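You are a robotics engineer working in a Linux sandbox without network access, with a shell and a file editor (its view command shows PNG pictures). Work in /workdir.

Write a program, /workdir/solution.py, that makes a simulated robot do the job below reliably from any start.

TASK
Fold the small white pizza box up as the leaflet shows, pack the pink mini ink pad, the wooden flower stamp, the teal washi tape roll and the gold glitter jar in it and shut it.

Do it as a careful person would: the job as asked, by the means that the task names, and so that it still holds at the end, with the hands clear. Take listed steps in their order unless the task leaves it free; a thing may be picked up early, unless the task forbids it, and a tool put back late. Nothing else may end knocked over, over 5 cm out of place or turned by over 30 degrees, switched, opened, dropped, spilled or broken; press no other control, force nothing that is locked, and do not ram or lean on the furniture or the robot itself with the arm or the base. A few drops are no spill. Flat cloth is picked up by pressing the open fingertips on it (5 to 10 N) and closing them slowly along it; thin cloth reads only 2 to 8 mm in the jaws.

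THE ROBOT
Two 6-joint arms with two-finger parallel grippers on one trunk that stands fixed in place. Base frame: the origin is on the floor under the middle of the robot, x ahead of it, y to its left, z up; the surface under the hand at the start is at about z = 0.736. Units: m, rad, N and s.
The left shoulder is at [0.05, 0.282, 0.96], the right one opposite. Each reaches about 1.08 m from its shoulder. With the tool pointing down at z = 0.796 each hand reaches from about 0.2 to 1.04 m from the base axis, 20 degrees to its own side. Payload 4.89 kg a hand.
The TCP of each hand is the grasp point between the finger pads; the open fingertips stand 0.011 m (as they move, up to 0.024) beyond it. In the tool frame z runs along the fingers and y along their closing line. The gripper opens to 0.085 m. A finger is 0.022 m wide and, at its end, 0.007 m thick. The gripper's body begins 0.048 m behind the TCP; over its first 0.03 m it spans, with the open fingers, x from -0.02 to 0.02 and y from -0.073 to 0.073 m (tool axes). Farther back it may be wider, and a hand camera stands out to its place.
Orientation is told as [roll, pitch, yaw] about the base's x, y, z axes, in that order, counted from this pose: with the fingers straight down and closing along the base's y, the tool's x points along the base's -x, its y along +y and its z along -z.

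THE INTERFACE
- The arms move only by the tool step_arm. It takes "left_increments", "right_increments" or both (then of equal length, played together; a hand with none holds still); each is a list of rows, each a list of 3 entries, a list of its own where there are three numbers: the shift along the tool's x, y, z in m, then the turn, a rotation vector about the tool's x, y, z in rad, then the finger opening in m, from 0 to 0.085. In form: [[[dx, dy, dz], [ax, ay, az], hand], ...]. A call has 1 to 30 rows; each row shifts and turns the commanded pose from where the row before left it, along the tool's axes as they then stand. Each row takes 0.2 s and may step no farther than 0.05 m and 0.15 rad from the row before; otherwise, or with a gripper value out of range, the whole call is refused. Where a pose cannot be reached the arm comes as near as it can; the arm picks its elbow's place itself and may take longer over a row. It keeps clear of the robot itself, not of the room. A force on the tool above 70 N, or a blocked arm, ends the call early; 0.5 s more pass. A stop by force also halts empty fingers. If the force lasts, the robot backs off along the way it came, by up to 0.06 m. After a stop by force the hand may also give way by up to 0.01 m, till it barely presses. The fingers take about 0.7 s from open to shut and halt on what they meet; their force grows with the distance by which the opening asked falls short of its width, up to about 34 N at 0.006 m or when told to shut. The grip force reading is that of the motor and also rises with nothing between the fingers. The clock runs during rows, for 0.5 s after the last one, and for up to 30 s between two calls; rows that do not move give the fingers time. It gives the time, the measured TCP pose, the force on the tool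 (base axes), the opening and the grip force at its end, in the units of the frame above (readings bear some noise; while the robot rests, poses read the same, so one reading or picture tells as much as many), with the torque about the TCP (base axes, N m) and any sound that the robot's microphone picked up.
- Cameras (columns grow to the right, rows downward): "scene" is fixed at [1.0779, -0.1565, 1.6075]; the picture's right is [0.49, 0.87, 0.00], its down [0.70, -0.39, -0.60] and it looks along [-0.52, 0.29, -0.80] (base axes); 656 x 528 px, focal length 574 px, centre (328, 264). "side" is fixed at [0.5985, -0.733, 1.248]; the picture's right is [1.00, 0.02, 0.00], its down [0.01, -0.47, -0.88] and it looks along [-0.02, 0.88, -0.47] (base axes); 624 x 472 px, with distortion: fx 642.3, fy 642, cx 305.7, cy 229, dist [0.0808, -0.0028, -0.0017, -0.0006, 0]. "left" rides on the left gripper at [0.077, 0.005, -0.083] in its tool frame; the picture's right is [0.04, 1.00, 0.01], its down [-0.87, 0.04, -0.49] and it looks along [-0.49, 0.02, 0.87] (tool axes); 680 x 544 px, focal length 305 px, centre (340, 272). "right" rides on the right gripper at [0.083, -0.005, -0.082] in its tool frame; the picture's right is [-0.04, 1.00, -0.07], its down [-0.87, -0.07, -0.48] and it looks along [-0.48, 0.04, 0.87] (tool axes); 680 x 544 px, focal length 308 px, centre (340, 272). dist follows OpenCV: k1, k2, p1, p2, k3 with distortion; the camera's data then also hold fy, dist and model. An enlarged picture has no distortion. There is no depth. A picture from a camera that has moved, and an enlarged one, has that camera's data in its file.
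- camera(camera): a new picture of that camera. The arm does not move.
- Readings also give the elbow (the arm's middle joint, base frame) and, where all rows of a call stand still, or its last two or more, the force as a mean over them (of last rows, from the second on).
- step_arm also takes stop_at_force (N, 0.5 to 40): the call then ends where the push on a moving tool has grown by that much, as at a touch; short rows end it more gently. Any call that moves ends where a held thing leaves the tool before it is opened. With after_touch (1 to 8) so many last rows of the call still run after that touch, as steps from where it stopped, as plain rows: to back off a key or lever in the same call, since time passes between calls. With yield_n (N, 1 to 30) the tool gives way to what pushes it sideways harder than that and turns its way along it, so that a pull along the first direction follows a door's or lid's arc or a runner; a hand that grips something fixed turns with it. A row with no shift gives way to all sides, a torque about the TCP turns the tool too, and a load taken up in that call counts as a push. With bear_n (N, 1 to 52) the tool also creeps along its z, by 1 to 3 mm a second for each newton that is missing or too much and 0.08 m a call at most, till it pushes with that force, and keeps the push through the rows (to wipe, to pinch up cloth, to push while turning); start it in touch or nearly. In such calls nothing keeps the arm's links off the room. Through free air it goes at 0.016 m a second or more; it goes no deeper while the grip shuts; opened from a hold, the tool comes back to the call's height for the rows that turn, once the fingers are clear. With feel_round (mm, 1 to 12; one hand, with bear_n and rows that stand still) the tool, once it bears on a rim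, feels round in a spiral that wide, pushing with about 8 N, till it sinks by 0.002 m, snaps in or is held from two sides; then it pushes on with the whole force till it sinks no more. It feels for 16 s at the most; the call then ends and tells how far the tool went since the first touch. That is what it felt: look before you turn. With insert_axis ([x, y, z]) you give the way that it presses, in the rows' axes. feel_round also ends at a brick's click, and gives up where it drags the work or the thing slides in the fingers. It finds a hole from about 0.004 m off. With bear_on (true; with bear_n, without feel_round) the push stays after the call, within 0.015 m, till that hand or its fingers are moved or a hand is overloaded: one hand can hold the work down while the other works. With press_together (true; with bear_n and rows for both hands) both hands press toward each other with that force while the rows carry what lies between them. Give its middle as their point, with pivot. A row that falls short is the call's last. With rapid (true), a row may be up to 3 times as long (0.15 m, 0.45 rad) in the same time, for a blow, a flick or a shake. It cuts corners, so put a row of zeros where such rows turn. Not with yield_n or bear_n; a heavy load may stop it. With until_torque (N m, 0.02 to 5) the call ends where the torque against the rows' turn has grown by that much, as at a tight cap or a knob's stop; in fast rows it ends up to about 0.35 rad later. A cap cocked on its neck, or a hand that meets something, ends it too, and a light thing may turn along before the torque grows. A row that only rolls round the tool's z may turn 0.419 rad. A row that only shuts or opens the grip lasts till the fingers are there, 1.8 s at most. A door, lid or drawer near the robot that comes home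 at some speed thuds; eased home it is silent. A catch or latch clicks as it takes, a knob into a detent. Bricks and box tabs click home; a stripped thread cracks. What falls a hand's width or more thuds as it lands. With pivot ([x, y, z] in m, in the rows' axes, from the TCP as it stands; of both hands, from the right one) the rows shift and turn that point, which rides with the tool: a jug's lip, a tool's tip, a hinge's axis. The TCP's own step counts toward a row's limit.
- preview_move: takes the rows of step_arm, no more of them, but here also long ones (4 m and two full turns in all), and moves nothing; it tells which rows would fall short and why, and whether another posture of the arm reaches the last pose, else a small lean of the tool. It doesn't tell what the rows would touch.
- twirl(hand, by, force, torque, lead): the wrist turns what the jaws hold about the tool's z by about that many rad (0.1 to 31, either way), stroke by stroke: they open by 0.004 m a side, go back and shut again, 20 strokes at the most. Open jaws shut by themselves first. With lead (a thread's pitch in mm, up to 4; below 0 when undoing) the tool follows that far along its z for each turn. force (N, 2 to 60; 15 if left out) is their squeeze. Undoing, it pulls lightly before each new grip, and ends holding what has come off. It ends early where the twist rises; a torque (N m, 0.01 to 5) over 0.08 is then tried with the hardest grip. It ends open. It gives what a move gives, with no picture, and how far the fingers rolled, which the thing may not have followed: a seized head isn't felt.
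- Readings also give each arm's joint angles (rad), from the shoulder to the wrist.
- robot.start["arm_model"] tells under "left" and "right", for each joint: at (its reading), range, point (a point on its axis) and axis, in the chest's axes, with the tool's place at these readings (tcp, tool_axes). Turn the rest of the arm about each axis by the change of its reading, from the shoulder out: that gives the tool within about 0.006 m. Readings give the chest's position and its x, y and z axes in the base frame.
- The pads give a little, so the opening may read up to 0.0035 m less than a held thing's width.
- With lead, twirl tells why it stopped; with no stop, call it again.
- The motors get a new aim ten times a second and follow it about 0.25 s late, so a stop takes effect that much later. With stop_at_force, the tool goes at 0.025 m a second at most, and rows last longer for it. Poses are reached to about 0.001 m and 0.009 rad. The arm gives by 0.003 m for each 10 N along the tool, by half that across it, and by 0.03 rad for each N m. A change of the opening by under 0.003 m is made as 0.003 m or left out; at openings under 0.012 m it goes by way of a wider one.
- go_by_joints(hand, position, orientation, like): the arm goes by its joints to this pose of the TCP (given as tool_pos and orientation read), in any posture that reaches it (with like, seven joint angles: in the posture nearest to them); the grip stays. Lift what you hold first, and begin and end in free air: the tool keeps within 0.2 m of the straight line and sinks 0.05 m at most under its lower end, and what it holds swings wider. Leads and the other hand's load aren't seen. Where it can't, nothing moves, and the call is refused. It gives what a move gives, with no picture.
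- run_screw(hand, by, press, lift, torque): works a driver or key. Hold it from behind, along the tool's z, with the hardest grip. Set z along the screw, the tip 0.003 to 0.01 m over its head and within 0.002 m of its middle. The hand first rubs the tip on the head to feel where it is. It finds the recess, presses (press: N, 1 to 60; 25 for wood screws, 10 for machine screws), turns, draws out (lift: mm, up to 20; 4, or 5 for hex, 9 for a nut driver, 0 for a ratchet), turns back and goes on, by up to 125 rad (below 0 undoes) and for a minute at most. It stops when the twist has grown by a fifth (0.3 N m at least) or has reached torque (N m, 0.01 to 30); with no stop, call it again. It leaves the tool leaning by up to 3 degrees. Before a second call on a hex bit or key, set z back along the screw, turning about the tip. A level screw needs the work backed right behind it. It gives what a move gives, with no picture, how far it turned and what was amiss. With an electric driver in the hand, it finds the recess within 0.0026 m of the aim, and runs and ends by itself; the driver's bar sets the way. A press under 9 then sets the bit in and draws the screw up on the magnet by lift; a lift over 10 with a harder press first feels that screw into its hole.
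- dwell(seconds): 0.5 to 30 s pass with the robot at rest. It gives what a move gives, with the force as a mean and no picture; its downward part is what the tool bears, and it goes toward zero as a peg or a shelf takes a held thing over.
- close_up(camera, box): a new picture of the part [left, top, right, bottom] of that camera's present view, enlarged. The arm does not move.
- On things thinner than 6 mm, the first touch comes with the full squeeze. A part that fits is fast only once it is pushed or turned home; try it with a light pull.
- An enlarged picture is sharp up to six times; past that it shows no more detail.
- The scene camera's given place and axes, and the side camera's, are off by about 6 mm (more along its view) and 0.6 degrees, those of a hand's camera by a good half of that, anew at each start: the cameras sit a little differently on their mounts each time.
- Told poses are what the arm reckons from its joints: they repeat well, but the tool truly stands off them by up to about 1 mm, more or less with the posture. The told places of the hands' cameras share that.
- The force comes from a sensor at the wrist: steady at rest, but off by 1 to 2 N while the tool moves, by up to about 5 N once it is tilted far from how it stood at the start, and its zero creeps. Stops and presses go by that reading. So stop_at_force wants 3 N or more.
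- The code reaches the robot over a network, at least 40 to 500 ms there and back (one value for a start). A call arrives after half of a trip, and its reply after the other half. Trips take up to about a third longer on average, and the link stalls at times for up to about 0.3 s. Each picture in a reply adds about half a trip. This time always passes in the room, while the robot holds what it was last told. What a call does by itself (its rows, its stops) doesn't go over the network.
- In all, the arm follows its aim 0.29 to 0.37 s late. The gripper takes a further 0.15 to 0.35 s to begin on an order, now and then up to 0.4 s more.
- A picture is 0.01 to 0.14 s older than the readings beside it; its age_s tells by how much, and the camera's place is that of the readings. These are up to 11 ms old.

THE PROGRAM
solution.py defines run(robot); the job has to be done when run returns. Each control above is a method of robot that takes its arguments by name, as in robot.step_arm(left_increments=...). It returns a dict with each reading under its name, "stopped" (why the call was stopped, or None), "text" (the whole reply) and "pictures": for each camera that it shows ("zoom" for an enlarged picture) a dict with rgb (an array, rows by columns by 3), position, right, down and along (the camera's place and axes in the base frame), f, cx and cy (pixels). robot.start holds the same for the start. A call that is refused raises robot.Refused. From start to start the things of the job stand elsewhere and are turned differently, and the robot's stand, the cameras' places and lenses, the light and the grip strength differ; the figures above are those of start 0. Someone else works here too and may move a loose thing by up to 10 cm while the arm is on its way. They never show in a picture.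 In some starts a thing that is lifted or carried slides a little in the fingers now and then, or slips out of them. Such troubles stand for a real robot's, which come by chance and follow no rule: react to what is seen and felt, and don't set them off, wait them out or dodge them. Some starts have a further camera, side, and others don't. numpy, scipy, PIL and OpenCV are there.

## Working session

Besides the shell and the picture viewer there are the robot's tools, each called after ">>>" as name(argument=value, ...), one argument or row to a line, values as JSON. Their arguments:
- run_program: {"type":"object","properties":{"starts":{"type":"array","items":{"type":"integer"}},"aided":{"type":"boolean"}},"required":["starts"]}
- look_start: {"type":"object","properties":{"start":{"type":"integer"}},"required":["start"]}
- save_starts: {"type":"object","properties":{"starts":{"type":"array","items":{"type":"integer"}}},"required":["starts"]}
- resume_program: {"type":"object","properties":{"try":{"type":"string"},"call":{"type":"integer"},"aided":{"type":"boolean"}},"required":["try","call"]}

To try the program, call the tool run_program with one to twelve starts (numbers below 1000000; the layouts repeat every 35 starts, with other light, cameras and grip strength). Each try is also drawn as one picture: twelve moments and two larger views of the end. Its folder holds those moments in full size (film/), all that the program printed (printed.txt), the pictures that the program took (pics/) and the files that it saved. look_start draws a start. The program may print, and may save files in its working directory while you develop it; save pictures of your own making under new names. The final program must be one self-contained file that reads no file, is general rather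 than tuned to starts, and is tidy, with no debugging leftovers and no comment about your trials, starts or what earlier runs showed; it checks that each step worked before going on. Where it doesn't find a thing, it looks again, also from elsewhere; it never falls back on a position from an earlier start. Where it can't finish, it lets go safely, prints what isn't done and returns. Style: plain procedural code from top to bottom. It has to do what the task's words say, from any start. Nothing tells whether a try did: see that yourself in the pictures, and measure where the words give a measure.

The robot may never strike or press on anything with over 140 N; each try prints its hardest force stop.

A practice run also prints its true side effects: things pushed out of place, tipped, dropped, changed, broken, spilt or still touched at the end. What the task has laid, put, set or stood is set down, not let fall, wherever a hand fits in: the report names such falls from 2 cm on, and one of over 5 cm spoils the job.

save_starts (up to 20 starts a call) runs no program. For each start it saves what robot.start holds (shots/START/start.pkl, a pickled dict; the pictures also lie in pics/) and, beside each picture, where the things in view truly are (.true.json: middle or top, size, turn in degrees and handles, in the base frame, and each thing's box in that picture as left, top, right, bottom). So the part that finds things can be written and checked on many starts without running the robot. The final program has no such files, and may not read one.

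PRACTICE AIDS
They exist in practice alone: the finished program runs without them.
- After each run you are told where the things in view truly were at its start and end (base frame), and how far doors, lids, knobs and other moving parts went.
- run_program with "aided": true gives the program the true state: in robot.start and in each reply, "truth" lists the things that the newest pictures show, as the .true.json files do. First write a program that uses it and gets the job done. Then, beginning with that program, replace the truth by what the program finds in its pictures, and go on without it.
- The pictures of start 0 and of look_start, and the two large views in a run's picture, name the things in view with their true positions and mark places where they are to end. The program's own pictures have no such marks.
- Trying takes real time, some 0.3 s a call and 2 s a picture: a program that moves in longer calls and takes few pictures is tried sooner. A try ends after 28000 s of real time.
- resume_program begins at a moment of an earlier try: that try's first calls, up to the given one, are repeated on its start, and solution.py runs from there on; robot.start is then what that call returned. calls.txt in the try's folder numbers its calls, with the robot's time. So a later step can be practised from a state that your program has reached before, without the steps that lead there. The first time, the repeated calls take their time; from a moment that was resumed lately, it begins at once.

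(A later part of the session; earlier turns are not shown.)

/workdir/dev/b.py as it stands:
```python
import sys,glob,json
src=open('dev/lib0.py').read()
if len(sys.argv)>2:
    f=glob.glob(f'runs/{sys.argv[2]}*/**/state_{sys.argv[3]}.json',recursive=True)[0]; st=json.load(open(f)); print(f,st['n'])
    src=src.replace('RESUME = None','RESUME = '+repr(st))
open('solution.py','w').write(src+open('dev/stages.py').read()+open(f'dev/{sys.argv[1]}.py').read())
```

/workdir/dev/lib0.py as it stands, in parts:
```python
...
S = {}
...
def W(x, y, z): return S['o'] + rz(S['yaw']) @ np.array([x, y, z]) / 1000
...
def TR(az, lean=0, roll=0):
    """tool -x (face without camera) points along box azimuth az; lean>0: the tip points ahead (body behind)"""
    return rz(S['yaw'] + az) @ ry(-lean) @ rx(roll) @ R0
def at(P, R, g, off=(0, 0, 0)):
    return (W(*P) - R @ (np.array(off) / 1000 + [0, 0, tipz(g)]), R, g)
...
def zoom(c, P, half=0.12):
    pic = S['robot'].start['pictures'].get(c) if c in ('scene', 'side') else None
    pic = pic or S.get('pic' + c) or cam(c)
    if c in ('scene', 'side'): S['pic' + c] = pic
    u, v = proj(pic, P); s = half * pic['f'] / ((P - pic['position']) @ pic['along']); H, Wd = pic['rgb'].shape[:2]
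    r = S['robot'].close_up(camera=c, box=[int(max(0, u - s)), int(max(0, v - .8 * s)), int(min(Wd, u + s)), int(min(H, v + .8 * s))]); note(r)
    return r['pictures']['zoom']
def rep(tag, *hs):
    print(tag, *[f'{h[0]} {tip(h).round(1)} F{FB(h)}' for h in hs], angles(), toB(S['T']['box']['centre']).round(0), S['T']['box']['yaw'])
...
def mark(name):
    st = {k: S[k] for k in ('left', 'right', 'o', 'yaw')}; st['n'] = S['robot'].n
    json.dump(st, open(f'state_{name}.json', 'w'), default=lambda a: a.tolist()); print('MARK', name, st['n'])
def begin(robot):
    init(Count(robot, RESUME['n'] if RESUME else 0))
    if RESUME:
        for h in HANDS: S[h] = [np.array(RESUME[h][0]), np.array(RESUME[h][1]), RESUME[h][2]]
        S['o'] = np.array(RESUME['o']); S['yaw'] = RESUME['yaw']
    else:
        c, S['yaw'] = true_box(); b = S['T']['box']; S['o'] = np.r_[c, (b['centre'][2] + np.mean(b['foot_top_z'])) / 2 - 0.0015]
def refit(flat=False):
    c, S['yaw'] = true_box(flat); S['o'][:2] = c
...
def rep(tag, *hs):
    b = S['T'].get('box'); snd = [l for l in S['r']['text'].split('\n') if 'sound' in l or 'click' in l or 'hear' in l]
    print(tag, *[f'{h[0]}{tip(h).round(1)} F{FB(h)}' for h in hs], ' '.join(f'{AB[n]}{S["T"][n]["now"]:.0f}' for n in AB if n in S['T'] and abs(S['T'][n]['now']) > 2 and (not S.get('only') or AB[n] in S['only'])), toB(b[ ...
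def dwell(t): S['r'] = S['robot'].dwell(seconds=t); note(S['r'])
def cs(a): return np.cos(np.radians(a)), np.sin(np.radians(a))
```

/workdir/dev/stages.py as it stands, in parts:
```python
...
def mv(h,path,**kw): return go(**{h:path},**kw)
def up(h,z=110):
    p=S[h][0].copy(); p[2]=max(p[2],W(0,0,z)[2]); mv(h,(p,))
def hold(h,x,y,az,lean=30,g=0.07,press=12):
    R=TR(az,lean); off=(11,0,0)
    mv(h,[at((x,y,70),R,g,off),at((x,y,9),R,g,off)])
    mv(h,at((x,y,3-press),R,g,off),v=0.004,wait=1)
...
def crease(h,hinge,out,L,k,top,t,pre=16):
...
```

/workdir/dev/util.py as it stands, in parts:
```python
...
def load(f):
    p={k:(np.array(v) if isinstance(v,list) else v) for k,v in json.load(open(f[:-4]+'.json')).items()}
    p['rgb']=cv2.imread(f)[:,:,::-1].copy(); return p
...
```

```bash
cd /workdir && cat dev/e11.py dev/e14.py dev/e15.py; cat z.sh v.sh mont.py dev/util.py
```

```text
def run(robot):
    begin(robot)
    side(1); up('left',70); up('right',70); refit()
    side(-1); up('left',70); up('right',70); refit(); mark('sides')
    hold('right',30,0,180,g=0.05); ear(-1,-1); ear(-1,1); nudge(-1); up('right',70); refit()
    hold('left',-30,0,0,g=0.05); ear(1,-1); ear(1,1); nudge(1); up('left',70); refit(); mark('ears')
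    S['only']=['LS','RS','LFE','RFE','FW','WT','IW']
    hold('left',-5,40,0,g=0.0,press=16)
    up('right',100)
    h='right'
    R,g,off,d,H,Z=edge_lift(h,(0,-122.7),-90,41.3,pre=18,top=52,k=-1)
    mv(h,[at(H+d*52+Z*35,R,g,off),at(H+d*52+Z*50,R,g,off)],v=0.015); rep('rel',h)
    refit(); mark('lifted')
    front_roll()
def run(robot):
    begin(robot); S['only']=['LS','RS','LFE','RFE','FW','WT','IW']; h='right'
    mv(h,at((0,-75,10),TR(180),0.024),v=0.003,wait=1)
    mv(h,at((0,-78.2,11),TR(180),0.0),wait=4); rep('sq',h); print(S['r']['right_grip_width'])
    up('left',100)
    P=lambda z: at((-58,-77,z),TR(0,30),0.0,(11,0,0))
    mv('left',[P(70),P(50)])
    for z in (34,):
        r=mv('left',P(z),v=0.002,wait=1); rep(z,'left',h)
    for g in (.0125,0,.0125,0,.0125):
        mv(h,(None,None,g),wait=3); rep(g,'left',h)
    print(S['r'].keys())
    zoom('side',W(0,-80,25),0.08)
    mv('left',P(70))
    mv(h,(None,None,0.04),wait=3); rep('open',h)
    up(h,100); up('left',100); rep('up'); cam('right')
    zoom('side',W(0,-80,25),0.08)
    mark('front')
def run(robot):
    begin(robot); S['only']=['BW','LID','FLAP','LW','RW']; dwell(.5); refit()
    hold('left',-45,205,0); crease('right',(72.35,208),0,31.15,1,170,4); up('left',70); up('right',70); refit()
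    hold('right',30,205,180); crease('left',(-72.35,208),180,31.15,-1,170,4); up('left',70); up('right',70); refit()
    mark('wings')
    mv('right',at((100,300,70),TR(180),0.04))
    hold('left',-5,190,0,g=0.0,press=16); crease('right',(0,273.7),90,30.8,1,135,1,pre=18); up('left',70); up('right',70); refit()
    zoom('side',W(0,150,25),0.2); rep('end')
    mark('flap')
#!/bin/bash
d=${3:-$(ls -d runs/* | tail -1)}
python3 mont.py tmp/a.png ${1:-4} ${2:-450} $(ls $d/pics/*.png | grep -v /000_ | grep -v -e side.png -e scene.png)
#!/bin/bash
# montage of the pictures taken in the last (or given) run
d=${3:-$(ls -d runs/* | tail -1)}
python3 mont.py tmp/a.png ${1:-3} ${2:-600} $(ls $d/pics/*.png | grep -v /000_)
import sys,cv2,numpy as np
out=sys.argv[1]; cols=int(sys.argv[2]); w=int(sys.argv[3]); fs=sys.argv[4:]
ims=[]
for f in fs:
    im=cv2.imread(f); h=int(w*0.8)
    s=min(w/im.shape[1],h/im.shape[0]); im=cv2.resize(im,None,fx=s,fy=s,interpolation=cv2.INTER_AREA)
    c=np.zeros((h,w,3),np.uint8); c[:im.shape[0],:im.shape[1]]=im[:h,:w]
    cv2.putText(c,'/'.join(f.split('/')[-3::2])[-30:],(3,14),0,0.45,(0,255,255),1); ims.append(c)
while len(ims)%cols: ims.append(np.zeros_like(ims[0]))
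cv2.imwrite(out,np.vstack([np.hstack(ims[i:i+cols]) for i in range(0,len(ims),cols)]))
import numpy as np, json, cv2, glob
from scipy.spatial.transform import Rotation as Rot
def load(f):
    p={k:(np.array(v) if isinstance(v,list) else v) for k,v in json.load(open(f[:-4]+'.json')).items()}
    p['rgb']=cv2.imread(f)[:,:,::-1].copy(); return p
def proj(pic, P):
    d = np.asarray(P) - pic['position']; z = d @ pic['along']
    return np.stack([pic['cx'] + pic['f'] * (d @ pic['right']) / z, pic['cy'] + pic['f'] * (d @ pic['down']) / z], -1)
def rz(a): return Rot.from_rotvec([0, 0, np.radians(a)]).as_matrix()
```

```bash
cd /workdir && ls start0/pics runs | tail -50; python3 -c "
import pickle
s=pickle.load(open('shots/0/start.pkl','rb'))
print(s.keys()); print(s['arm_model'])
"; cat shots/0/pics/000_scene.true.json | head -c 5000
```

```text
runs:
003_start4
004_start0
005_start0
006_start0
007_start0
008_start0
009_start0
010_start0
011_start0
012_start0
013_start0
014_start0
014_start18
014_start23
014_start30
014_start35
014_start6
015_start0
016_start0
017_start0
018_start0
019_start0
020_start0
021_start0
022_start0
023_start0
024_start0
025_start0
026_start0
027_start0
028_start0
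029_start0
030_start0
031_start0
032_start0
033_start0
034_start0
035_start0

start0/pics:
000_left.json
000_left.png
000_right.json
000_right.png
000_scene.json
000_scene.png
000_side.json
000_side.png
dict_keys(['stopped', 'text', 'time', 'left_tool_pos', 'left_orientation', 'left_ft_force', 'left_ft_torque', 'left_grip_width', 'left_grasp_force', 'left_joint angles', 'left_elbow', 'right_tool_pos', 'right_orientation', 'right_ft_force', 'right_ft_torque', 'right_grip_width', 'right_grasp_force', 'right_joint angles', 'right_elbow', 'chest position', 'chest axes', 'pictures', 'arm_model'])
{'left': {'at': [0.07557, 0.12252, 0.0, 1.77971, 1.90363, 1.57115, 0.07592], 'range': [[-2.96706, 2.96706], [-1.65806, 1.95477], [0.0, 0.0], [0.03491, 2.86234], [-1.15192, 4.76475], [-2.96706, 2.96706], [-3.05433, 3.05433]], 'point': [[0.06, 0.42, 0.0], [0.0496, 0.2824, 0.0], [0.0496, 0.2824, 0.0], [0.1113, 0.4091, 0.4218], [0.4809, 0.3811, 0.2942], [0.4713, 0.2544, 0.2942], [0.5711, 0.2469, 0.1944]], 'axis': [[0.0, 0.0, -1.0], [0.0756, 0.9971, 0.0], [0.0, 0.0, 0.0], [0.0756, 0.9971, 0.0], [-0.0756, -0.9971, 0.0], [0.9971, -0.0756, 0.0013], [-0.0014, -0.0003, 1.0]], 'slides': [False, False, False, False, False, False, False], 'tcp': [0.5713, 0.247, 0.0523], 'tool_axes': [[-1.0, -0.0003, -0.0014], [-0.0003, 1.0, 0.0003], [0.0014, 0.0003, -1.0]]}, 'right': {'at': [0.15027, -0.00628, 0.0, 1.75406, 1.74777, 1.5708, 0.15027], 'range': [[-2.96706, 2.96706], [-1.65806, 1.95477], [0.0, 0.0], [0.03491, 2.86234], [-1.15192, 4.76475], [-2.96706, 2.96706], [-3.05433, 3.05433]], 'point': [[0.06, -0.42, 0.0], [0.0393, -0.2836, 0.0], [0.0393, -0.2836, 0.0], [0.0563, -0.4135, 0.425], [0.4379, -0.3557, 0.356], [0.4188, -0.2301, 0.356], [0.5177, -0.2151, 0.256]], 'axis': [[0.0, 0.0, 1.0], [-0.1498, 0.9887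, 0.0], [0.0, 0.0, 0.0], [-0.1498, 0.9887, 0.0], [0.1498, -0.9887, 0.0], [-0.9887, -0.1498, 0.0001], [-0.0001, -0.0001, -1.0]], 'slides': [False, False, False, False, False, False, False], 'tcp': [0.5177, -0.2151, 0.1139], 'tool_axes': [[-1.0, -0.0001, 0.0001], [-0.0001, 1.0, -0.0001], [-0.0001, -0.0001, -1.0]]}}
{"time_s": 0.0, "things": [{"name": "small white pizza box", "centre": [0.529, 0.179, 0.737], "size": [0.153, 0.163, 0.003], "yaw": -103.0, "tilt": 0, "foot_top_z": [0.735, 0.738], "box": [297, 230, 401, 315]}, {"name": "pink mini ink pad", "centre": [0.54, -0.125, 0.755], "size": [0.052, 0.052, 0.022], "yaw": -128.0, "tilt": 0, "foot_top_z": [0.744, 0.765], "box": [176, 321, 214, 355]}, {"name": "small white pizza box inside", "top": [0.531, 0.179, 0.738], "size": [0.126, 0.126], "yaw": -103.0}, {"name": "wooden flower stamp", "centre": [0.573, -0.053, 0.756], "size": [0.043, 0.032, 0.024], "yaw": -129.0, "tilt": 0, "foot_top_z": [0.744, 0.767], "box": [227, 322, 257, 347]}, {"name": "teal washi tape roll", "centre": [0.61, -0.187, 0.753], "size": [0.048, 0.048, 0.019], "yaw": 85.0, "tilt": 0, "foot_top_z": [0.744, 0.763], "box": [159, 372, 191, 404]}, {"name": "gold glitter jar", "centre": [0.651, -0.105, 0.757], "size": [0.039, 0.039, 0.026], "yaw": -58.0, "tilt": 0, "foot_top_z": [0.744, 0.77], "box": [218, 371, 244, 399]}, {"name": "small white pizza box left side", "centre": [0.55, 0.273, 0.737], "moves": "turns", "axis": [0.97, -0.22, 0.0], "pivot": [0.546, 0.254, 0.737], "now": 0.0, "shut_open": [90.0, 0.0], "box": [373, 227, 420, 295]}, {"name": "small white pizza box left back ear", "centre": [0.648, 0.25, 0.737], "handles": [[0.662, 0.239, 0.737]], "moves": "turns", "axis": [-0.22, -0.97, 0.0], "pivot": [0.627, 0.256, 0.737], "now": 0.0, "shut_open":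 [90.0, 0.0], "box": [402, 290, 424, 315]}, {"name": "small white pizza box back wall", "centre": [0.628, 0.157, 0.737], "moves": "turns", "axis": [-0.22, -0.97, 0.0], "pivot": [0.609, 0.161, 0.737], "now": -0.0, "shut_open": [90.0, 0.0], "box": [319, 296, 408, 334]}, {"name": "small white pizza box left front ear", "centre": [0.451, 0.296, 0.737], "handles": [[0.431, 0.292, 0.737]], "moves": "turns", "axis": [0.22, 0.97, 0.0], "pivot": [0.474, 0.291, 0.737], "now": 0.0, "shut_open": [90.0, 0.0], "box": [367, 210, 390, 231]}, {"name": "small white pizza box front wall", "centre": [0.43, 0.202, 0.737], "moves": "turns", "axis": [0.22, 0.97, 0.0], "pivot": [0.449, 0.198, 0.737], "now": -0.0, "shut_open": [90.0, 0.0], "box": [292, 215, 372, 246]}, {"name": "small white pizza box wall top", "centre": [0.408, 0.207, 0.737], "moves": "turns", "axis": [0.22, 0.97, 0.0], "pivot": [0.411, 0.206, 0.737], "now": 0.0, "shut_open": [90.0, 0.0], "box": [294, 214, 365, 231]}, {"name": "small white pizza box right side", "centre": [0.508, 0.086, 0.737], "moves": "turns", "axis": [-0.97, 0.22, 0.0], "pivot": [0.512, 0.105, 0.737], "now": 0.0, "shut_open": [90.0, 0.0], "box": [278, 247, 319, 319]}, {"name": "small white pizza box left lid wing", "centre": [0.743, 0.219, 0.737], "handles": [[0.753, 0.226, 0.737]], "moves": "turns", "axis": [0.97, -0.22, 0.0], "pivot": [0.737, 0.206, 0.737], "now": 0.0, "shut_open": [90.0, 0.0], "box": [407, 316, 451, 387]}, {"name": "small white pizza box right back ear", "centre": [0.606, 0.064, 0.737], "handles": [[0.622, 0.064, 0.737]], "moves": "turns", "axis": [-0.22, -0.97, 0.0], "pivot": [0.584, 0.068, 0.737], "now": 0.0, "shut_open": [90.0, 0.0], "box": [299, 314, 324, 340]}, {"name": "small white pizza box lid", "centre": [0.721, 0.135, 0.737], "moves":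 "turns", "axis": [-0.22, -0.97, 0.0], "pivot": [0.647, 0.153, 0.737], "now": 0.0, "shut_open": [90.0, 0.0], "box": [328, 314, 439, 414]}]}
```

View /workdir/start0/pics/000_scene.png

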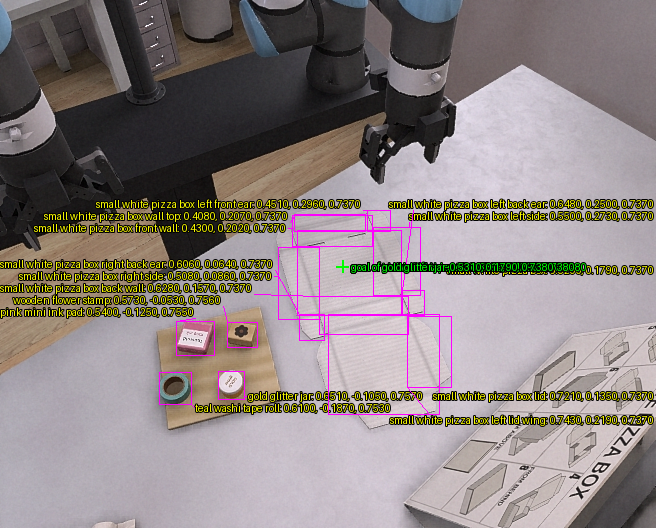

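```bash
cd /workdir && ls runs/001_start0/pics runs/002*/pics runs/003*/pics tmp | head -80
```

```text
runs/003_start4/pics:
000_left.json
000_left.png
000_right.json
000_right.png
000_scene.json
000_scene.png
000_side.json
000_side.png
001_zoom.json
001_zoom.png
002_zoom.json
002_zoom.png
003_zoom.json
003_zoom.png
004_zoom.json
004_zoom.png
005_zoom.json
005_zoom.png
006_zoom.json
006_zoom.png
007_zoom.json
007_zoom.png
008_zoom.json
008_zoom.png
010_zoom.json
010_zoom.png
011_zoom.json
011_zoom.png
012_zoom.json
012_zoom.png

tmp:
a.png
b.png
geo.py
m0.png
m1.png
m2.png
r.py
sum.pyls: cannot access 'runs/001_start0/pics': No such file or directory
ls: cannot access 'runs/002*/pics': No such file or directory
```

```bash
cd /workdir && ls runs | head -12; python3 mont.py tmp/a.png 4 400 runs/003_start4/pics/0*zoom.png
```

```text
003_start4
004_start0
005_start0
006_start0
007_start0
008_start0
009_start0
010_start0
011_start0
012_start0
013_start0
014_start0
```

View /workdir/tmp/a.png

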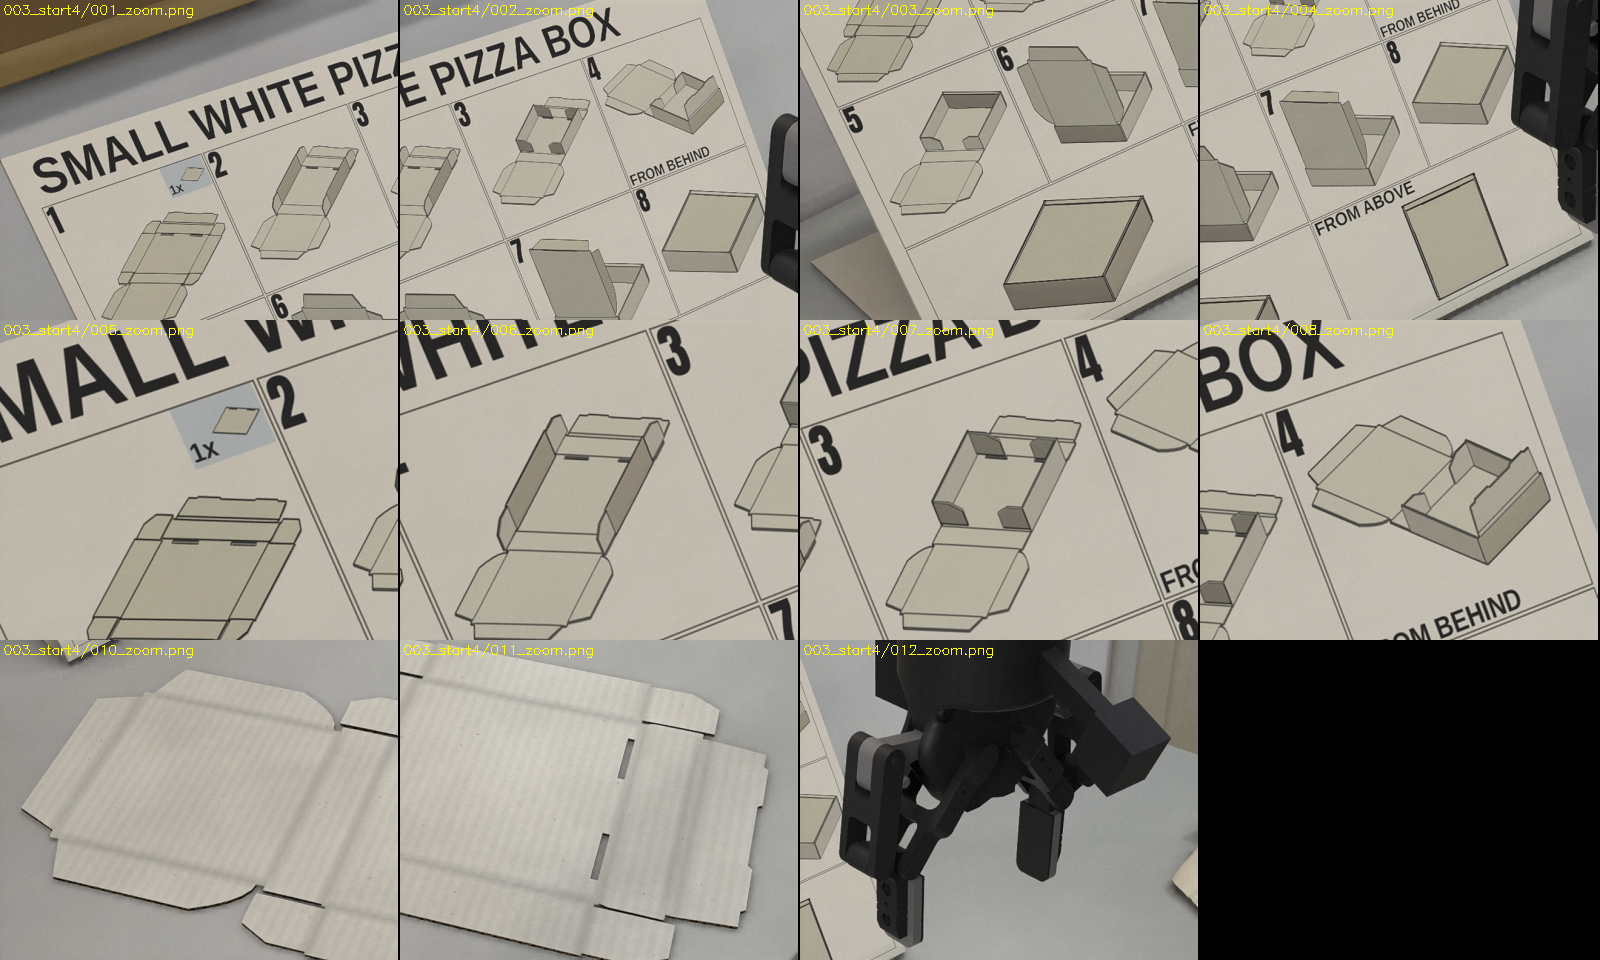

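```bash
cd /workdir && cat > dev/e16.py <<'E'
def run(robot):
    begin(robot); S['only']=['BW','LID','FLAP','LW','RW','FW','LS','RS','LBE']; dwell(.5); refit()
    hold('right',20,190,180,g=0.0,press=16)
    mv('left',at((-60,300,70),TR(0),0.04))
    crease('left',(-15,273.7),90,30.8,-1,170,4,pre=18); up('left',70); up('right',70); refit()
    mark('flap')
    R=TR(180,30)
    mv('right',[at((45,150,80),R,0.04),at((45,-78.2,80),R,0.04),at((45,-78.2,22),R,0.04)]); mv('right',(None,None,0.0),wait=3); refit(); rep('pinch','right')
    g=0.06
    B=lambda y,z,roll=0: at((0,y,z),TR(0,0,roll),g,(0,g*500,0))
    mv('left',[B(290,70,-10),B(290,2,-10)]); mv('left',B(270,2,-10),v=0.004,wait=1); rep('push','left','right')
    for a0,a1 in ((5,30),(35,60),(65,90)):
        mv('left',[B(81.6+192*cs(a)[0]-4+a/15,192*cs(a)[1]-min(a/3,15),-10+a/9) for a in range(a0,a1+1,5)],v=0.02,wait=1); rep(a1,'left','right')
    zoom('side',W(0,50,90),0.2)
    mark('upright')
    for a in (75,60,45):
        mv('left',B(81.6-135*cs(a)[0]+1.5*cs(a)[1],40.6+135*cs(a)[1]+1.5*cs(a)[0]),v=0.02,wait=1); rep(a,'left','right')
    zoom('side',W(0,50,90),0.2)
    mark('half')
E
python3 dev/b.py e16 035 wings
```

```text
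runs/035_start0/state_wings.json 120
```

>>> resume_program(
  try="035_start0",
  call=120,
  aided=true,
)

```text
start 0: the program ran to its end; ended at 339 s after 27 calls; force stops 0; side effects: kit box front is still touched; kit box inner is still touched; picture: runs/036_start0/film.png
truly, at the start (base frame, m): small white pizza box middle [0.529, 0.179, 0.737], turned -103.0 degrees; pink mini ink pad middle [0.54, -0.125, 0.755], turned -128.0 degrees; small white pizza box inside top [0.531, 0.179, 0.738], turned -103.0 degrees; wooden flower stamp middle [0.573, -0.053, 0.756], turned -129.0 degrees; teal washi tape roll middle [0.61, -0.187, 0.753], turned 85.0 degrees; gold glitter jar middle [0.651, -0.105, 0.757], turned -58.0 degrees; small white pizza box left side middle [0.55, 0.273, 0.737], turned to 0.0 degrees (shut 90.0, open 0.0); small white pizza box left back ear middle [0.648, 0.25, 0.737], turned to 0.0 degrees (shut 90.0, open 0.0); small white pizza box back wall middle [0.628, 0.157, 0.737], turned to -0.0 degrees (shut 90.0, open 0.0); small white pizza box left front ear middle [0.451, 0.296, 0.737], turned to 0.0 degrees (shut 90.0, open 0.0); small white pizza box front wall middle [0.43, 0.202, 0.737], turned to -0.0 degrees (shut 90.0, open 0.0); small white pizza box wall top middle [0.408, 0.207, 0.737], turned to 0.0 degrees (shut 90.0, open 0.0); small white pizza box right side middle [0.508, 0.086, 0.737], turned to 0.0 degrees (shut 90.0, open 0.0); small white pizza box left lid wing middle [0.743, 0.219, 0.737], turned to 0.0 degrees (shut 90.0, open 0.0); small white pizza box right back ear middle [0.606, 0.064, 0.737], turned to 0.0 degrees (shut 90.0, open 0.0); small white pizza box lid middle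 [0.721, 0.135, 0.737], turned to 0.0 degrees (shut 90.0, open 0.0)
truly, at the end (base frame, m): small white pizza box middle [0.539, 0.171, 0.737], turned -102.0 degrees; pink mini ink pad middle [0.54, -0.125, 0.755], turned -128.0 degrees; small white pizza box inside top [0.54, 0.171, 0.739], turned -102.0 degrees; wooden flower stamp middle [0.573, -0.053, 0.756], turned -129.0 degrees; teal washi tape roll middle [0.61, -0.187, 0.753], turned 85.0 degrees; gold glitter jar middle [0.651, -0.105, 0.757], turned -58.0 degrees; small white pizza box right front ear middle [0.451, 0.136, 0.757], turned to 89.5 degrees (shut 90.0, open 0.0); small white pizza box wall top middle [0.462, 0.188, 0.777], turned to 80.4 degrees (shut 90.0, open 0.0); small white pizza box inner wall middle [0.465, 0.187, 0.758], turned to 100.2 degrees (shut 90.0, open 0.0); small white pizza box front wall middle [0.459, 0.188, 0.757], turned to 89.7 degrees (shut 90.0, open 0.0); small white pizza box right side middle [0.523, 0.096, 0.757], turned to 88.6 degrees (shut 90.0, open 0.0); small white pizza box left front ear middle [0.473, 0.239, 0.757], turned to 89.5 degrees (shut 90.0, open 0.0); small white pizza box left side middle [0.554, 0.247, 0.757], turned to 88.6 degrees (shut 90.0, open 0.0); small white pizza box right back ear middle [0.607, 0.101, 0.758], turned to 80.4 degrees (shut 90.0, open 0.0); small white pizza box left back ear middle [0.63, 0.208, 0.758], turned to 80.2 degrees (shut 90.0, open 0.0); small white pizza box back wall middle [0.638, 0.151, 0.737], turned to -1.1 degrees (shut 90.0, open 0.0)
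truly, parts that move: small white pizza box left side turns from 90 (shut) to 0 (open) degrees: 0 at the start, 0 to 88.6 on the way, 88.6 at the end; small white pizza box left back ear turns from 90 (shut) to 0 (open) degrees: 0 at the start, 0 to 80.2 on the way, 80.2 at the end; small white pizza box back wall turns from 90 (shut) to 0 (open) degrees: -0 at the start, -1.1 to -0 on the way, -1.1 at the end; small white pizza box left front ear turns from 90 (shut) to 0 (open) degrees: 0 at the start, 0 to 89.6 on the way, 89.5 at the end; small white pizza box front wall turns from 90 (shut) to 0 (open) degrees: -0 at the start, -0 to 90.2 on the way, 89.7 at the end; small white pizza box wall top turns from 90 (shut) to 0 (open) degrees: 0 at the start, 0 to 80.9 on the way, 80.4 at the end; small white pizza box right side turns from 90 (shut) to 0 (open) degrees: 0 at the start, 0 to 88.6 on the way, 88.6 at the end; small white pizza box left lid wing turns from 90 (shut) to 0 (open) degrees: 0 at the start, 0 to 164 on the way, 95.2 at the end
push l[-17.3 277.1   9.8] F[-3.1 26.1  3.2] LS89 RS89 LBE80 FLAP11 LW95 RW95 [ 3. -3.  2.] t0
lift l[-17.  256.4  34.9] F[-4.   5.8  8.6] LS89 RS89 LBE80 FLAP76 LW95 RW95 [ 3. -3.  2.] t0
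rel l[-11.  295.1  31. ] F[ 0.4 -0.2  0.4] LS89 RS89 LBE80 FLAP36 LW95 RW95 [ 0. -0.  2.] t0
over l[-15.4 230.5  14.4] F[-0.3  0.4  4.4] LS89 RS89 LBE80 FLAP162 LW95 RW95 [ 0. -0.  2.] t0
free l[-15.1 283.8  65.7] F[ 0.1  0.  -0.2] LS89 RS89 LBE80 FLAP95 LW95 RW95 [ 0. -0.  2.] t0
MARK flap 134
pinch r[ 43.4 -78.5  20.4] F[0.2 0.1 0.9] LS89 RS89 LBE80 FW90 FLAP95 LW95 RW95 [-0. -0.  2.] t0
push l[ -0.4 242.1   8.6] F[-1.1  5.6  0.4] r[ 43.2 -80.7  20.4] F[ 1.2 -6.1  2.2] LS89 RS89 LBE80 FW90 FLAP95 LW95 RW95 [ 0. -2.  2.] t0
30 l[ -1.  218.7  92.1] F[-0.3  4.6  1.8] r[ 43.2 -80.6  20.4] F[ 1.1 -5.1  1.7] LS89 RS89 LBE80 FW90 LID20 FLAP95 LW95 RW95 [ 0. -2.  2.] t0
60 l[ -0.9 147.7 153.9] F[-0.   0.1 -0.1] r[ 43.4 -78.2  20.5] F[ 0.5 -0.6  1.2] LS89 RS89 LBE80 FW90 LID13 FLAP95 LW95 RW95 [ 1. -0.  2.] t0
90 l[ -0.5  53.9 177.4] F[-0.2  0.6  0.1] r[ 43.5 -78.1  20.6] F[ 0.7 -0.4  0.6] LS89 RS89 LBE80 FW90 LID13 FLAP95 LW95 RW95 [1. 1. 2.] t0
MARK upright 143
75 l[ -0.3  18.8 171.8] F[-0.3  0.3 -0.3] r[ 43.5 -78.1  20.6] F[ 0.8 -0.5  0.6] LS89 RS89 LBE80 FW90 LID13 FLAP95 LW95 RW95 [1. 1. 2.] t0
60 l[ -0.7 -14.6 159.2] F[-0.7  0.4  0.1] r[ 43.4 -78.2  20.6] F[0.6 0.2 0.3] LS89 RS89 LBE80 FW90 LID13 FLAP95 LW95 RW95 [ 1. -0.  2.] t0
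45 l[ -0.7 -42.  137.7] F[-0.6  0.7  0.5] r[ 43.5 -78.1  20.7] F[0.5 0.2 0.5] LS89 RS89 LBE80 FW90 LID13 FLAP95 LW95 RW95 [1. 1. 2.] t0
MARK half 147
```

```bash
cd /workdir
cat > dev/e17.py <<'E'
def run(robot):
    begin(robot); S['only']=['BW','LID','FLAP','LW','RW','FW','LBE']; dwell(.5); refit()
    hold('left',-10,190,0,g=0.0,press=12)
    g=0.06; h='right'
    B=lambda y,z,roll=10: at((0,y,z),TR(180,0,-roll),g,(0,g*500,0))
    up(h,110)
    mv(h,[B(-95,90),B(-95,2)]); mv(h,B(-79,2),v=0.004,wait=1); rep('push','left','right')
    A=lambda a: B(81.6-164.7*cs(a)[0]+4-a/15,2+164.7*cs(a)[1]-min(a/3,15))
    for a0,a1 in ((5,30),(35,60),(65,80),(85,90)):
        mv(h,[A(a) for a in range(a0,a1+1,5)],v=0.02,wait=1); rep(a1,'left','right')
    zoom('side',W(0,50,90),0.2)
    dwell(20); rep('held','right')
    mv(h,[A(a) for a in range(90,34,-5)],v=0.02,wait=1); rep('rel','right')
    up(h,220); up('left',110); rep('free')
    zoom('side',W(0,50,90),0.2)
    mark('tray')
    R=TR(180,30)
    mv(h,[at((30,-10,190),R,0.0)])
    mv(h,[at((30,81.6-110*cs(a)[0]+6*cs(a)[1],1.5+110*cs(a)[1]+6*cs(a)[0]),R,0.0,(11,0,0)) for a in range(60,-1,-10)],v=0.02,wait=1); rep('tipped',h)
    zoom('side',W(0,50,90),0.2)
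    mark('tipped')
E
python3 dev/b.py e17 036 flap
```

```text
runs/036_start0/state_flap.json 134
```

>>> resume_program(
  try="036_start0",
  call=134,
  aided=true,
)

```text
start 0: the program ran to its end; ended at 373 s after 20 calls; force stops 0; side effects: the hand isn't clear of kit box; picture: runs/037_start0/film.png
truly, at the start (base frame, m): small white pizza box middle [0.529, 0.179, 0.737], turned -103.0 degrees; pink mini ink pad middle [0.54, -0.125, 0.755], turned -128.0 degrees; small white pizza box inside top [0.531, 0.179, 0.738], turned -103.0 degrees; wooden flower stamp middle [0.573, -0.053, 0.756], turned -129.0 degrees; teal washi tape roll middle [0.61, -0.187, 0.753], turned 85.0 degrees; gold glitter jar middle [0.651, -0.105, 0.757], turned -58.0 degrees; small white pizza box left side middle [0.55, 0.273, 0.737], turned to 0.0 degrees (shut 90.0, open 0.0); small white pizza box left back ear middle [0.648, 0.25, 0.737], turned to 0.0 degrees (shut 90.0, open 0.0); small white pizza box back wall middle [0.628, 0.157, 0.737], turned to -0.0 degrees (shut 90.0, open 0.0); small white pizza box left front ear middle [0.451, 0.296, 0.737], turned to 0.0 degrees (shut 90.0, open 0.0); small white pizza box front wall middle [0.43, 0.202, 0.737], turned to -0.0 degrees (shut 90.0, open 0.0); small white pizza box wall top middle [0.408, 0.207, 0.737], turned to 0.0 degrees (shut 90.0, open 0.0); small white pizza box right side middle [0.508, 0.086, 0.737], turned to 0.0 degrees (shut 90.0, open 0.0); small white pizza box left lid wing middle [0.743, 0.219, 0.737], turned to 0.0 degrees (shut 90.0, open 0.0); small white pizza box right back ear middle [0.606, 0.064, 0.737], turned to 0.0 degrees (shut 90.0, open 0.0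); small white pizza box lid middle [0.721, 0.135, 0.737], turned to 0.0 degrees (shut 90.0, open 0.0)
truly, at the end (base frame, m): small white pizza box middle [0.538, 0.172, 0.737], turned -102.0 degrees; pink mini ink pad middle [0.54, -0.125, 0.755], turned -128.0 degrees; small white pizza box inside top [0.54, 0.172, 0.738], turned -102.0 degrees; wooden flower stamp middle [0.573, -0.053, 0.756], turned -129.0 degrees; teal washi tape roll middle [0.61, -0.187, 0.753], turned 85.0 degrees; gold glitter jar middle [0.651, -0.105, 0.757], turned -58.0 degrees; small white pizza box lid flap middle [0.768, 0.124, 0.852], turned to 94.7 degrees (shut 90.0, open 0.0); small white pizza box lid middle [0.713, 0.135, 0.8], turned to -1.3 degrees (shut 90.0, open 0.0); small white pizza box right side middle [0.522, 0.096, 0.757], turned to 88.3 degrees (shut 90.0, open 0.0); small white pizza box right front ear middle [0.451, 0.136, 0.757], turned to 89.5 degrees (shut 90.0, open 0.0); small white pizza box inner wall middle [0.465, 0.187, 0.758], turned to 98.0 degrees (shut 90.0, open 0.0); small white pizza box wall top middle [0.461, 0.188, 0.777], turned to 80.8 degrees (shut 90.0, open 0.0); small white pizza box front wall middle [0.458, 0.189, 0.757], turned to 89.3 degrees (shut 90.0, open 0.0); small white pizza box left lid wing middle [0.722, 0.206, 0.813], turned to 95.2 degrees (shut 90.0, open 0.0); small white pizza box right lid wing middle [0.693, 0.067, 0.813], turned to 95.2 degrees (shut 90.0, open 0.0); small white pizza box right back ear middle [0.607, 0.101, 0.757], turned to 81.9 degrees (shut 90.0, open 0.0)
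truly, parts that move: small white pizza box left side turns from 90 (shut) to 0 (open) degrees: 0 at the start, 0 to 88.6 on the way, 88.3 at the end; small white pizza box left back ear turns from 90 (shut) to 0 (open) degrees: 0 at the start, 0 to 88 on the way, 81.8 at the end; small white pizza box back wall turns from 90 (shut) to 0 (open) degrees: -0 at the start, -0.1 to 76.1 on the way, 33.7 at the end; small white pizza box left front ear turns from 90 (shut) to 0 (open) degrees: 0 at the start, 0 to 0 on the way, 0 at the end; small white pizza box front wall turns from 90 (shut) to 0 (open) degrees: -0 at the start, -0 to 89.3 on the way, 89.3 at the end; small white pizza box wall top turns from 90 (shut) to 0 (open) degrees: 0 at the start, 0 to 80.8 on the way, 80.8 at the end; small white pizza box right side turns from 90 (shut) to 0 (open) degrees: 0 at the start, 0 to 88.6 on the way, 88.3 at the end; small white pizza box left lid wing turns from 90 (shut) to 0 (open) degrees: 0 at the start, 0 to 95.2 on the way, 95.2 at the end
push l[  0.4 190.1   8.7] F[ 1.6 -6.6 25.2] r[ -1.1 -51.9   6.8] F[ 0.2 -5.1 -0.5] LBE80 FW89 FLAP95 LW95 RW95 [-0.  1.  2.] t0
30 l[  0.2 190.5   8.5] F[ 1.7 -4.8 25.1] r[ -0.8 -33.7  80.3] F[  3.  -10.8   2.8] LBE80 BW20 FW89 LID5 FLAP95 LW95 RW95 [ 0.  9. 41.] t26
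60 l[  0.2 190.5   8.5] F[ 0.9 -4.1 24. ] r[ -1.2  24.2 140.9] F[  3.8 -10.   13.2] LBE86 BW57 FW89 FLAP95 LW95 RW95 [ 0. 38. 70.] t57
80 l[  0.2 190.6   8.4] F[ 1.2 -5.  25.3] r[  0.4  81.  153.9] F[ 0.9 -0.3 -0.5] LBE87 BW65 FW89 LID12 FLAP95 LW95 RW95 [ 0. 66. 90.] t78
90 l[  0.2 190.6   8.5] F[ 1.4 -5.4 25.1] r[ -0.7 108.5 156.3] F[ 0.7 -0.5 -0.4] LBE88 BW76 FW89 LID12 FLAP95 LW95 RW95 [ 0. 81. 92.] t88
held r[ -0.9 108.4 156.5] F[ 0.2 -0.5 -0.2] LBE88 BW76 FW89 LID12 FLAP95 LW95 RW95 [ 0. 81. 92.] t88
rel r[ -1.  -22.7  89.7] F[ 1.6 -0.2  0.1] LBE88 BW35 FW89 FLAP95 LW95 RW95 [-0. 15. 48.] t35
free LBE82 BW34 FW89 FLAP95 LW95 RW95 [-0. -0.  2.] t0
MARK tray 151
tipped r[ 20.1 -28.9  13. ] F[ 0.7 -0.5  0.9] LBE82 BW34 FW89 FLAP95 LW95 RW95 [-0. -0.  2.] t0
MARK tipped 154
```

```bash
cd /workdir && cat >> dev/stages.py <<'E'
def lidpt(a,r,n):
    c,s=cs(a); b=min(a,90)
    return 81.6+39.1*cs(b)[0]+r*c+n*s, 1.5+39.1*cs(b)[1]+r*s-n*c
E
cat > dev/e18.py <<'E'
def run(robot):
    begin(robot); S['only']=['BW','LID','FLAP','LW','RW','FW','LBE']; dwell(.5); refit()
    R=TR(180,30); up('right',80)
    mv('right',[at((45,-78.2,80),R,0.04),at((45,-78.2,22),R,0.04)],v=0.02); mv('right',(None,None,0.0),wait=3); refit(); rep('pinch','right')
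    h='left'; R=TR(0,50)
    A=lambda a,r=110,x=-74: at((x,*lidpt(a,r,1.5+12.5*cs(a)[1]+(14.4 if a<90 else 21)*abs(cs(a)[0]))),R,0.0,(0,0,-20))
    mv(h,[A(60,x=-130),A(30,x=-130),A(30)])
    for a0,a1 in ((35,60),(65,90),(95,120),(125,135),(140,150)):
        mv(h,[A(a) for a in range(a0,a1+1,5)],v=0.02,wait=1); zoom('side',W(0,30,70),0.16); rep(a1,'left','right')
    mark('half')
    mv('right',(None,None,0.04),wait=3); mv('right',[at((110,-78,90),TR(180,30),0.04),at((110,-105,90),TR(180,30),0.0),at((20,-105,20),TR(180,50),0.0),at((20,-96.5,20),TR(180,50),0.0)]); rep('stop','left','right')
    for a in (160,165,170,175,180,183):
        mv(h,A(a),v=0.005,wait=2);  zoom('side',W(0,0,40),0.13); rep(a,'left','right')
    up(h,150); dwell(5); zoom('side',W(0,0,40),0.13); rep('end')
E
python3 dev/b.py e18 037 tipped
```

```text
runs/037_start0/state_tipped.json 154
```

>>> resume_program(
  try="037_start0",
  call=154,
  aided=true,
)

```text
start 0: the program ran to its end; ended at 414 s after 33 calls; force stops 1, the hardest at 76 N; side effects: kit box lid is still touched; picture: runs/038_start0/film.png
truly, at the start (base frame, m): small white pizza box middle [0.529, 0.179, 0.737], turned -103.0 degrees; pink mini ink pad middle [0.54, -0.125, 0.755], turned -128.0 degrees; small white pizza box inside top [0.531, 0.179, 0.738], turned -103.0 degrees; wooden flower stamp middle [0.573, -0.053, 0.756], turned -129.0 degrees; teal washi tape roll middle [0.61, -0.187, 0.753], turned 85.0 degrees; gold glitter jar middle [0.651, -0.105, 0.757], turned -58.0 degrees; small white pizza box left side middle [0.55, 0.273, 0.737], turned to 0.0 degrees (shut 90.0, open 0.0); small white pizza box left back ear middle [0.648, 0.25, 0.737], turned to 0.0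 degrees (shut 90.0, open 0.0); small white pizza box back wall middle [0.628, 0.157, 0.737], turned to -0.0 degrees (shut 90.0, open 0.0); small white pizza box left front ear middle [0.451, 0.296, 0.737], turned to 0.0 degrees (shut 90.0, open 0.0); small white pizza box front wall middle [0.43, 0.202, 0.737], turned to -0.0 degrees (shut 90.0, open 0.0); small white pizza box wall top middle [0.408, 0.207, 0.737], turned to 0.0 degrees (shut 90.0, open 0.0); small white pizza box right side middle [0.508, 0.086, 0.737], turned to 0.0 degrees (shut 90.0, open 0.0); small white pizza box left lid wing middle [0.743, 0.219, 0.737], turned to 0.0 degrees (shut 90.0, open 0.0); small white pizza box right back ear middle [0.606, 0.064, 0.737], turned to 0.0 degrees (shut 90.0, open 0.0); small white pizza box lid middle [0.721, 0.135, 0.737], turned to 0.0 degrees (shut 90.0, open 0.0)
truly, at the end (base frame, m): small white pizza box middle [0.545, 0.192, 0.737], turned -75.0 degrees; pink mini ink pad middle [0.54, -0.125, 0.755], turned -128.0 degrees; small white pizza box inside top [0.546, 0.193, 0.738], turned -75.0 degrees; wooden flower stamp middle [0.573, -0.053, 0.756], turned -129.0 degrees; teal washi tape roll middle [0.61, -0.187, 0.753], turned 85.0 degrees; gold glitter jar middle [0.651, -0.105, 0.757], turned -58.0 degrees; small white pizza box wall top middle [0.469, 0.172, 0.777], turned to 78.0 degrees (shut 90.0, open 0.0); small white pizza box front wall middle [0.466, 0.172, 0.757], turned to 89.4 degrees (shut 90.0, open 0.0); small white pizza box inner wall middle [0.472, 0.173, 0.758], turned to 100.7 degrees (shut 90.0, open 0.0); small white pizza box right front ear middle [0.482, 0.122, 0.757], turned to 89.5 degrees (shut 90.0, open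 0.0); small white pizza box lid flap middle [0.509, 0.183, 0.884], turned to -12.6 degrees (shut 90.0, open 0.0); small white pizza box left lid wing middle [0.546, 0.268, 0.814], turned to 87.2 degrees (shut 90.0, open 0.0); small white pizza box lid middle [0.575, 0.2, 0.823], turned to 64.2 degrees (shut 90.0, open 0.0); small white pizza box left side middle [0.525, 0.266, 0.757], turned to 89.3 degrees (shut 90.0, open 0.0); small white pizza box right side middle [0.564, 0.118, 0.757], turned to 89.3 degrees (shut 90.0, open 0.0); small white pizza box left back ear middle [0.607, 0.265, 0.757], turned to 88.3 degrees (shut 90.0, open 0.0)
truly, parts that move: small white pizza box left side turns from 90 (shut) to 0 (open) degrees: 0 at the start, 0 to 89.3 on the way, 89.3 at the end; small white pizza box left back ear turns from 90 (shut) to 0 (open) degrees: 0 at the start, 0 to 90.1 on the way, 88.3 at the end; small white pizza box back wall turns from 90 (shut) to 0 (open) degrees: -0 at the start, -0 to 90.7 on the way, 90.5 at the end; small white pizza box left front ear turns from 90 (shut) to 0 (open) degrees: 0 at the start, 0 to 0 on the way, 0 at the end; small white pizza box front wall turns from 90 (shut) to 0 (open) degrees: -0 at the start, -0 to 90.6 on the way, 89.4 at the end; small white pizza box wall top turns from 90 (shut) to 0 (open) degrees: 0 at the start, 0 to 80.8 on the way, 78 at the end; small white pizza box right side turns from 90 (shut) to 0 (open) degrees: 0 at the start, 0 to 89.3 on the way, 89.3 at the end; small white pizza box left lid wing turns from 90 (shut) to 0 (open) degrees: 0 at the start, 0 to 95.2 on the way, 87.2 at the end
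pinch r[ 44.2 -78.3  20. ] F[ 0.9 -0.7  1.3] LBE82 BW33 FW90 FLAP95 LW95 RW95 [-0.  0.  2.] t0
60 l[-57.9 173.2 109.9] F[-0.5  1.1 -1.3] r[ 44.  -78.6  20.2] F[ 0.9 -0.2  0.6] LBE86 BW57 FW90 LID3 FLAP95 LW83 RW95 [ 0. -1.  2.] t0
90 l[-58.7  95.1 139.6] F[-0.   0.6 -0.8] r[ 43.8 -78.7  20.2] F[ 0.7 -1.2  0.6] LBE89 BW84 FW90 LID8 FLAP95 LW83 RW95 [-1. -1.  3.] t0
120 l[-58.5  46.9 136.3] F[-0.7  1.2 -0.6] r[ 43.9 -78.8  20.1] F[ 1.2 -1.7  0.9] LBE90 BW84 FW90 LID25 FLAP95 LW83 RW95 [-1. -1.  4.] t1
135 l[-58.7  21.4 125.3] F[ 0.   1.3 -1. ] r[ 43.9 -78.8  20.2] F[ 0.5 -1.5  1. ] LBE90 BW84 FW90 LID40 FLAP95 LW83 RW95 [-1. -1.  3.] t1
150 l[-58.9  -0.4 107.2] F[-0.8  1.7  0.6] r[ 44.  -79.1  20.1] F[ 1.4 -2.4  0.9] LBE90 BW84 FW90 LID55 FLAP95 LW85 RW104 [-2. -2.  3.] t1
MARK half 170
stop l[-59.   -0.8 107.2] F[-0.8 -0.2 -0.2] r[ 19.8 -97.8  22.2] F[ 2.1 -2.8  6.1] LBE90 BW84 FW91 LID54 FLAP95 LW85 RW95 [-6.  1.  2.] t0
160 l[-59.  -14.   91.8] F[-0.2 -0.1 -0.1] r[ 19.5 -97.3  22.3] F[ 1.8 -2.3  6.3] LBE90 BW84 FW90 LID65 FLAP95 LW86 RW95 [-7.  1.  2.] t0
165 l[-58.9 -15.5  88.6] F[ 2.2  5.8 16.8] r[ 19.5 -97.5  22.3] F[ 1.1 -2.5  6.1] LBE90 BW84 FW89 LID66 FLAP94 LW86 RW95 [-7.  1.  2.] t0
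170 l[-59.  -15.7  88.1] F[ 7.  10.2 45.7] r[ 19.5 -97.7  22.5] F[-1.4 -1.4  7.3] LBE90 BW84 FW89 LID66 FLAP94 LW86 RW95 [-7.  1.  2.] t0
STOPPED stopped in row 4 (left hand): the force on the tool passed its limit at 76 N (the readings are from after the stop); the commanded pose is now the measured one
175 l[-59.3 -15.5  87.7] F[-1.3 -0.5  1.4] r[ 18.9 -97.9  21.5] F[ 1.8 -0.8  0.4] LBE90 BW84 FW89 LID68 FLAP83 LW86 RW95 [-13.   3.   3.] t1
180 l[-62.3 -25.3  57.2] F[-4.1  4.8 21. ] r[ 20.2 -97.9  22.6] F[ 5.3 -3.4  1.4] LBE90 BW91 FW91 LID88 FLAP4 LW87 RW95 [-14.  12.  25.] t17
183 l[-61.2 -25.8  49.8] F[-3.   5.8 20.1] r[ 20.1 -97.8  22.8] F[ 5.1 -3.   1.9] LBE90 BW90 FW89 LID92 FLAP-86 LW87 RW95 [-15.  13.  25.] t17
end LBE88 BW90 FW89 LID64 FLAP-13 LW87 RW95 [-21.   2.   2.] t0
```

```bash
cd /workdir && ./z.sh 4 450
```

```text
(no output)
```

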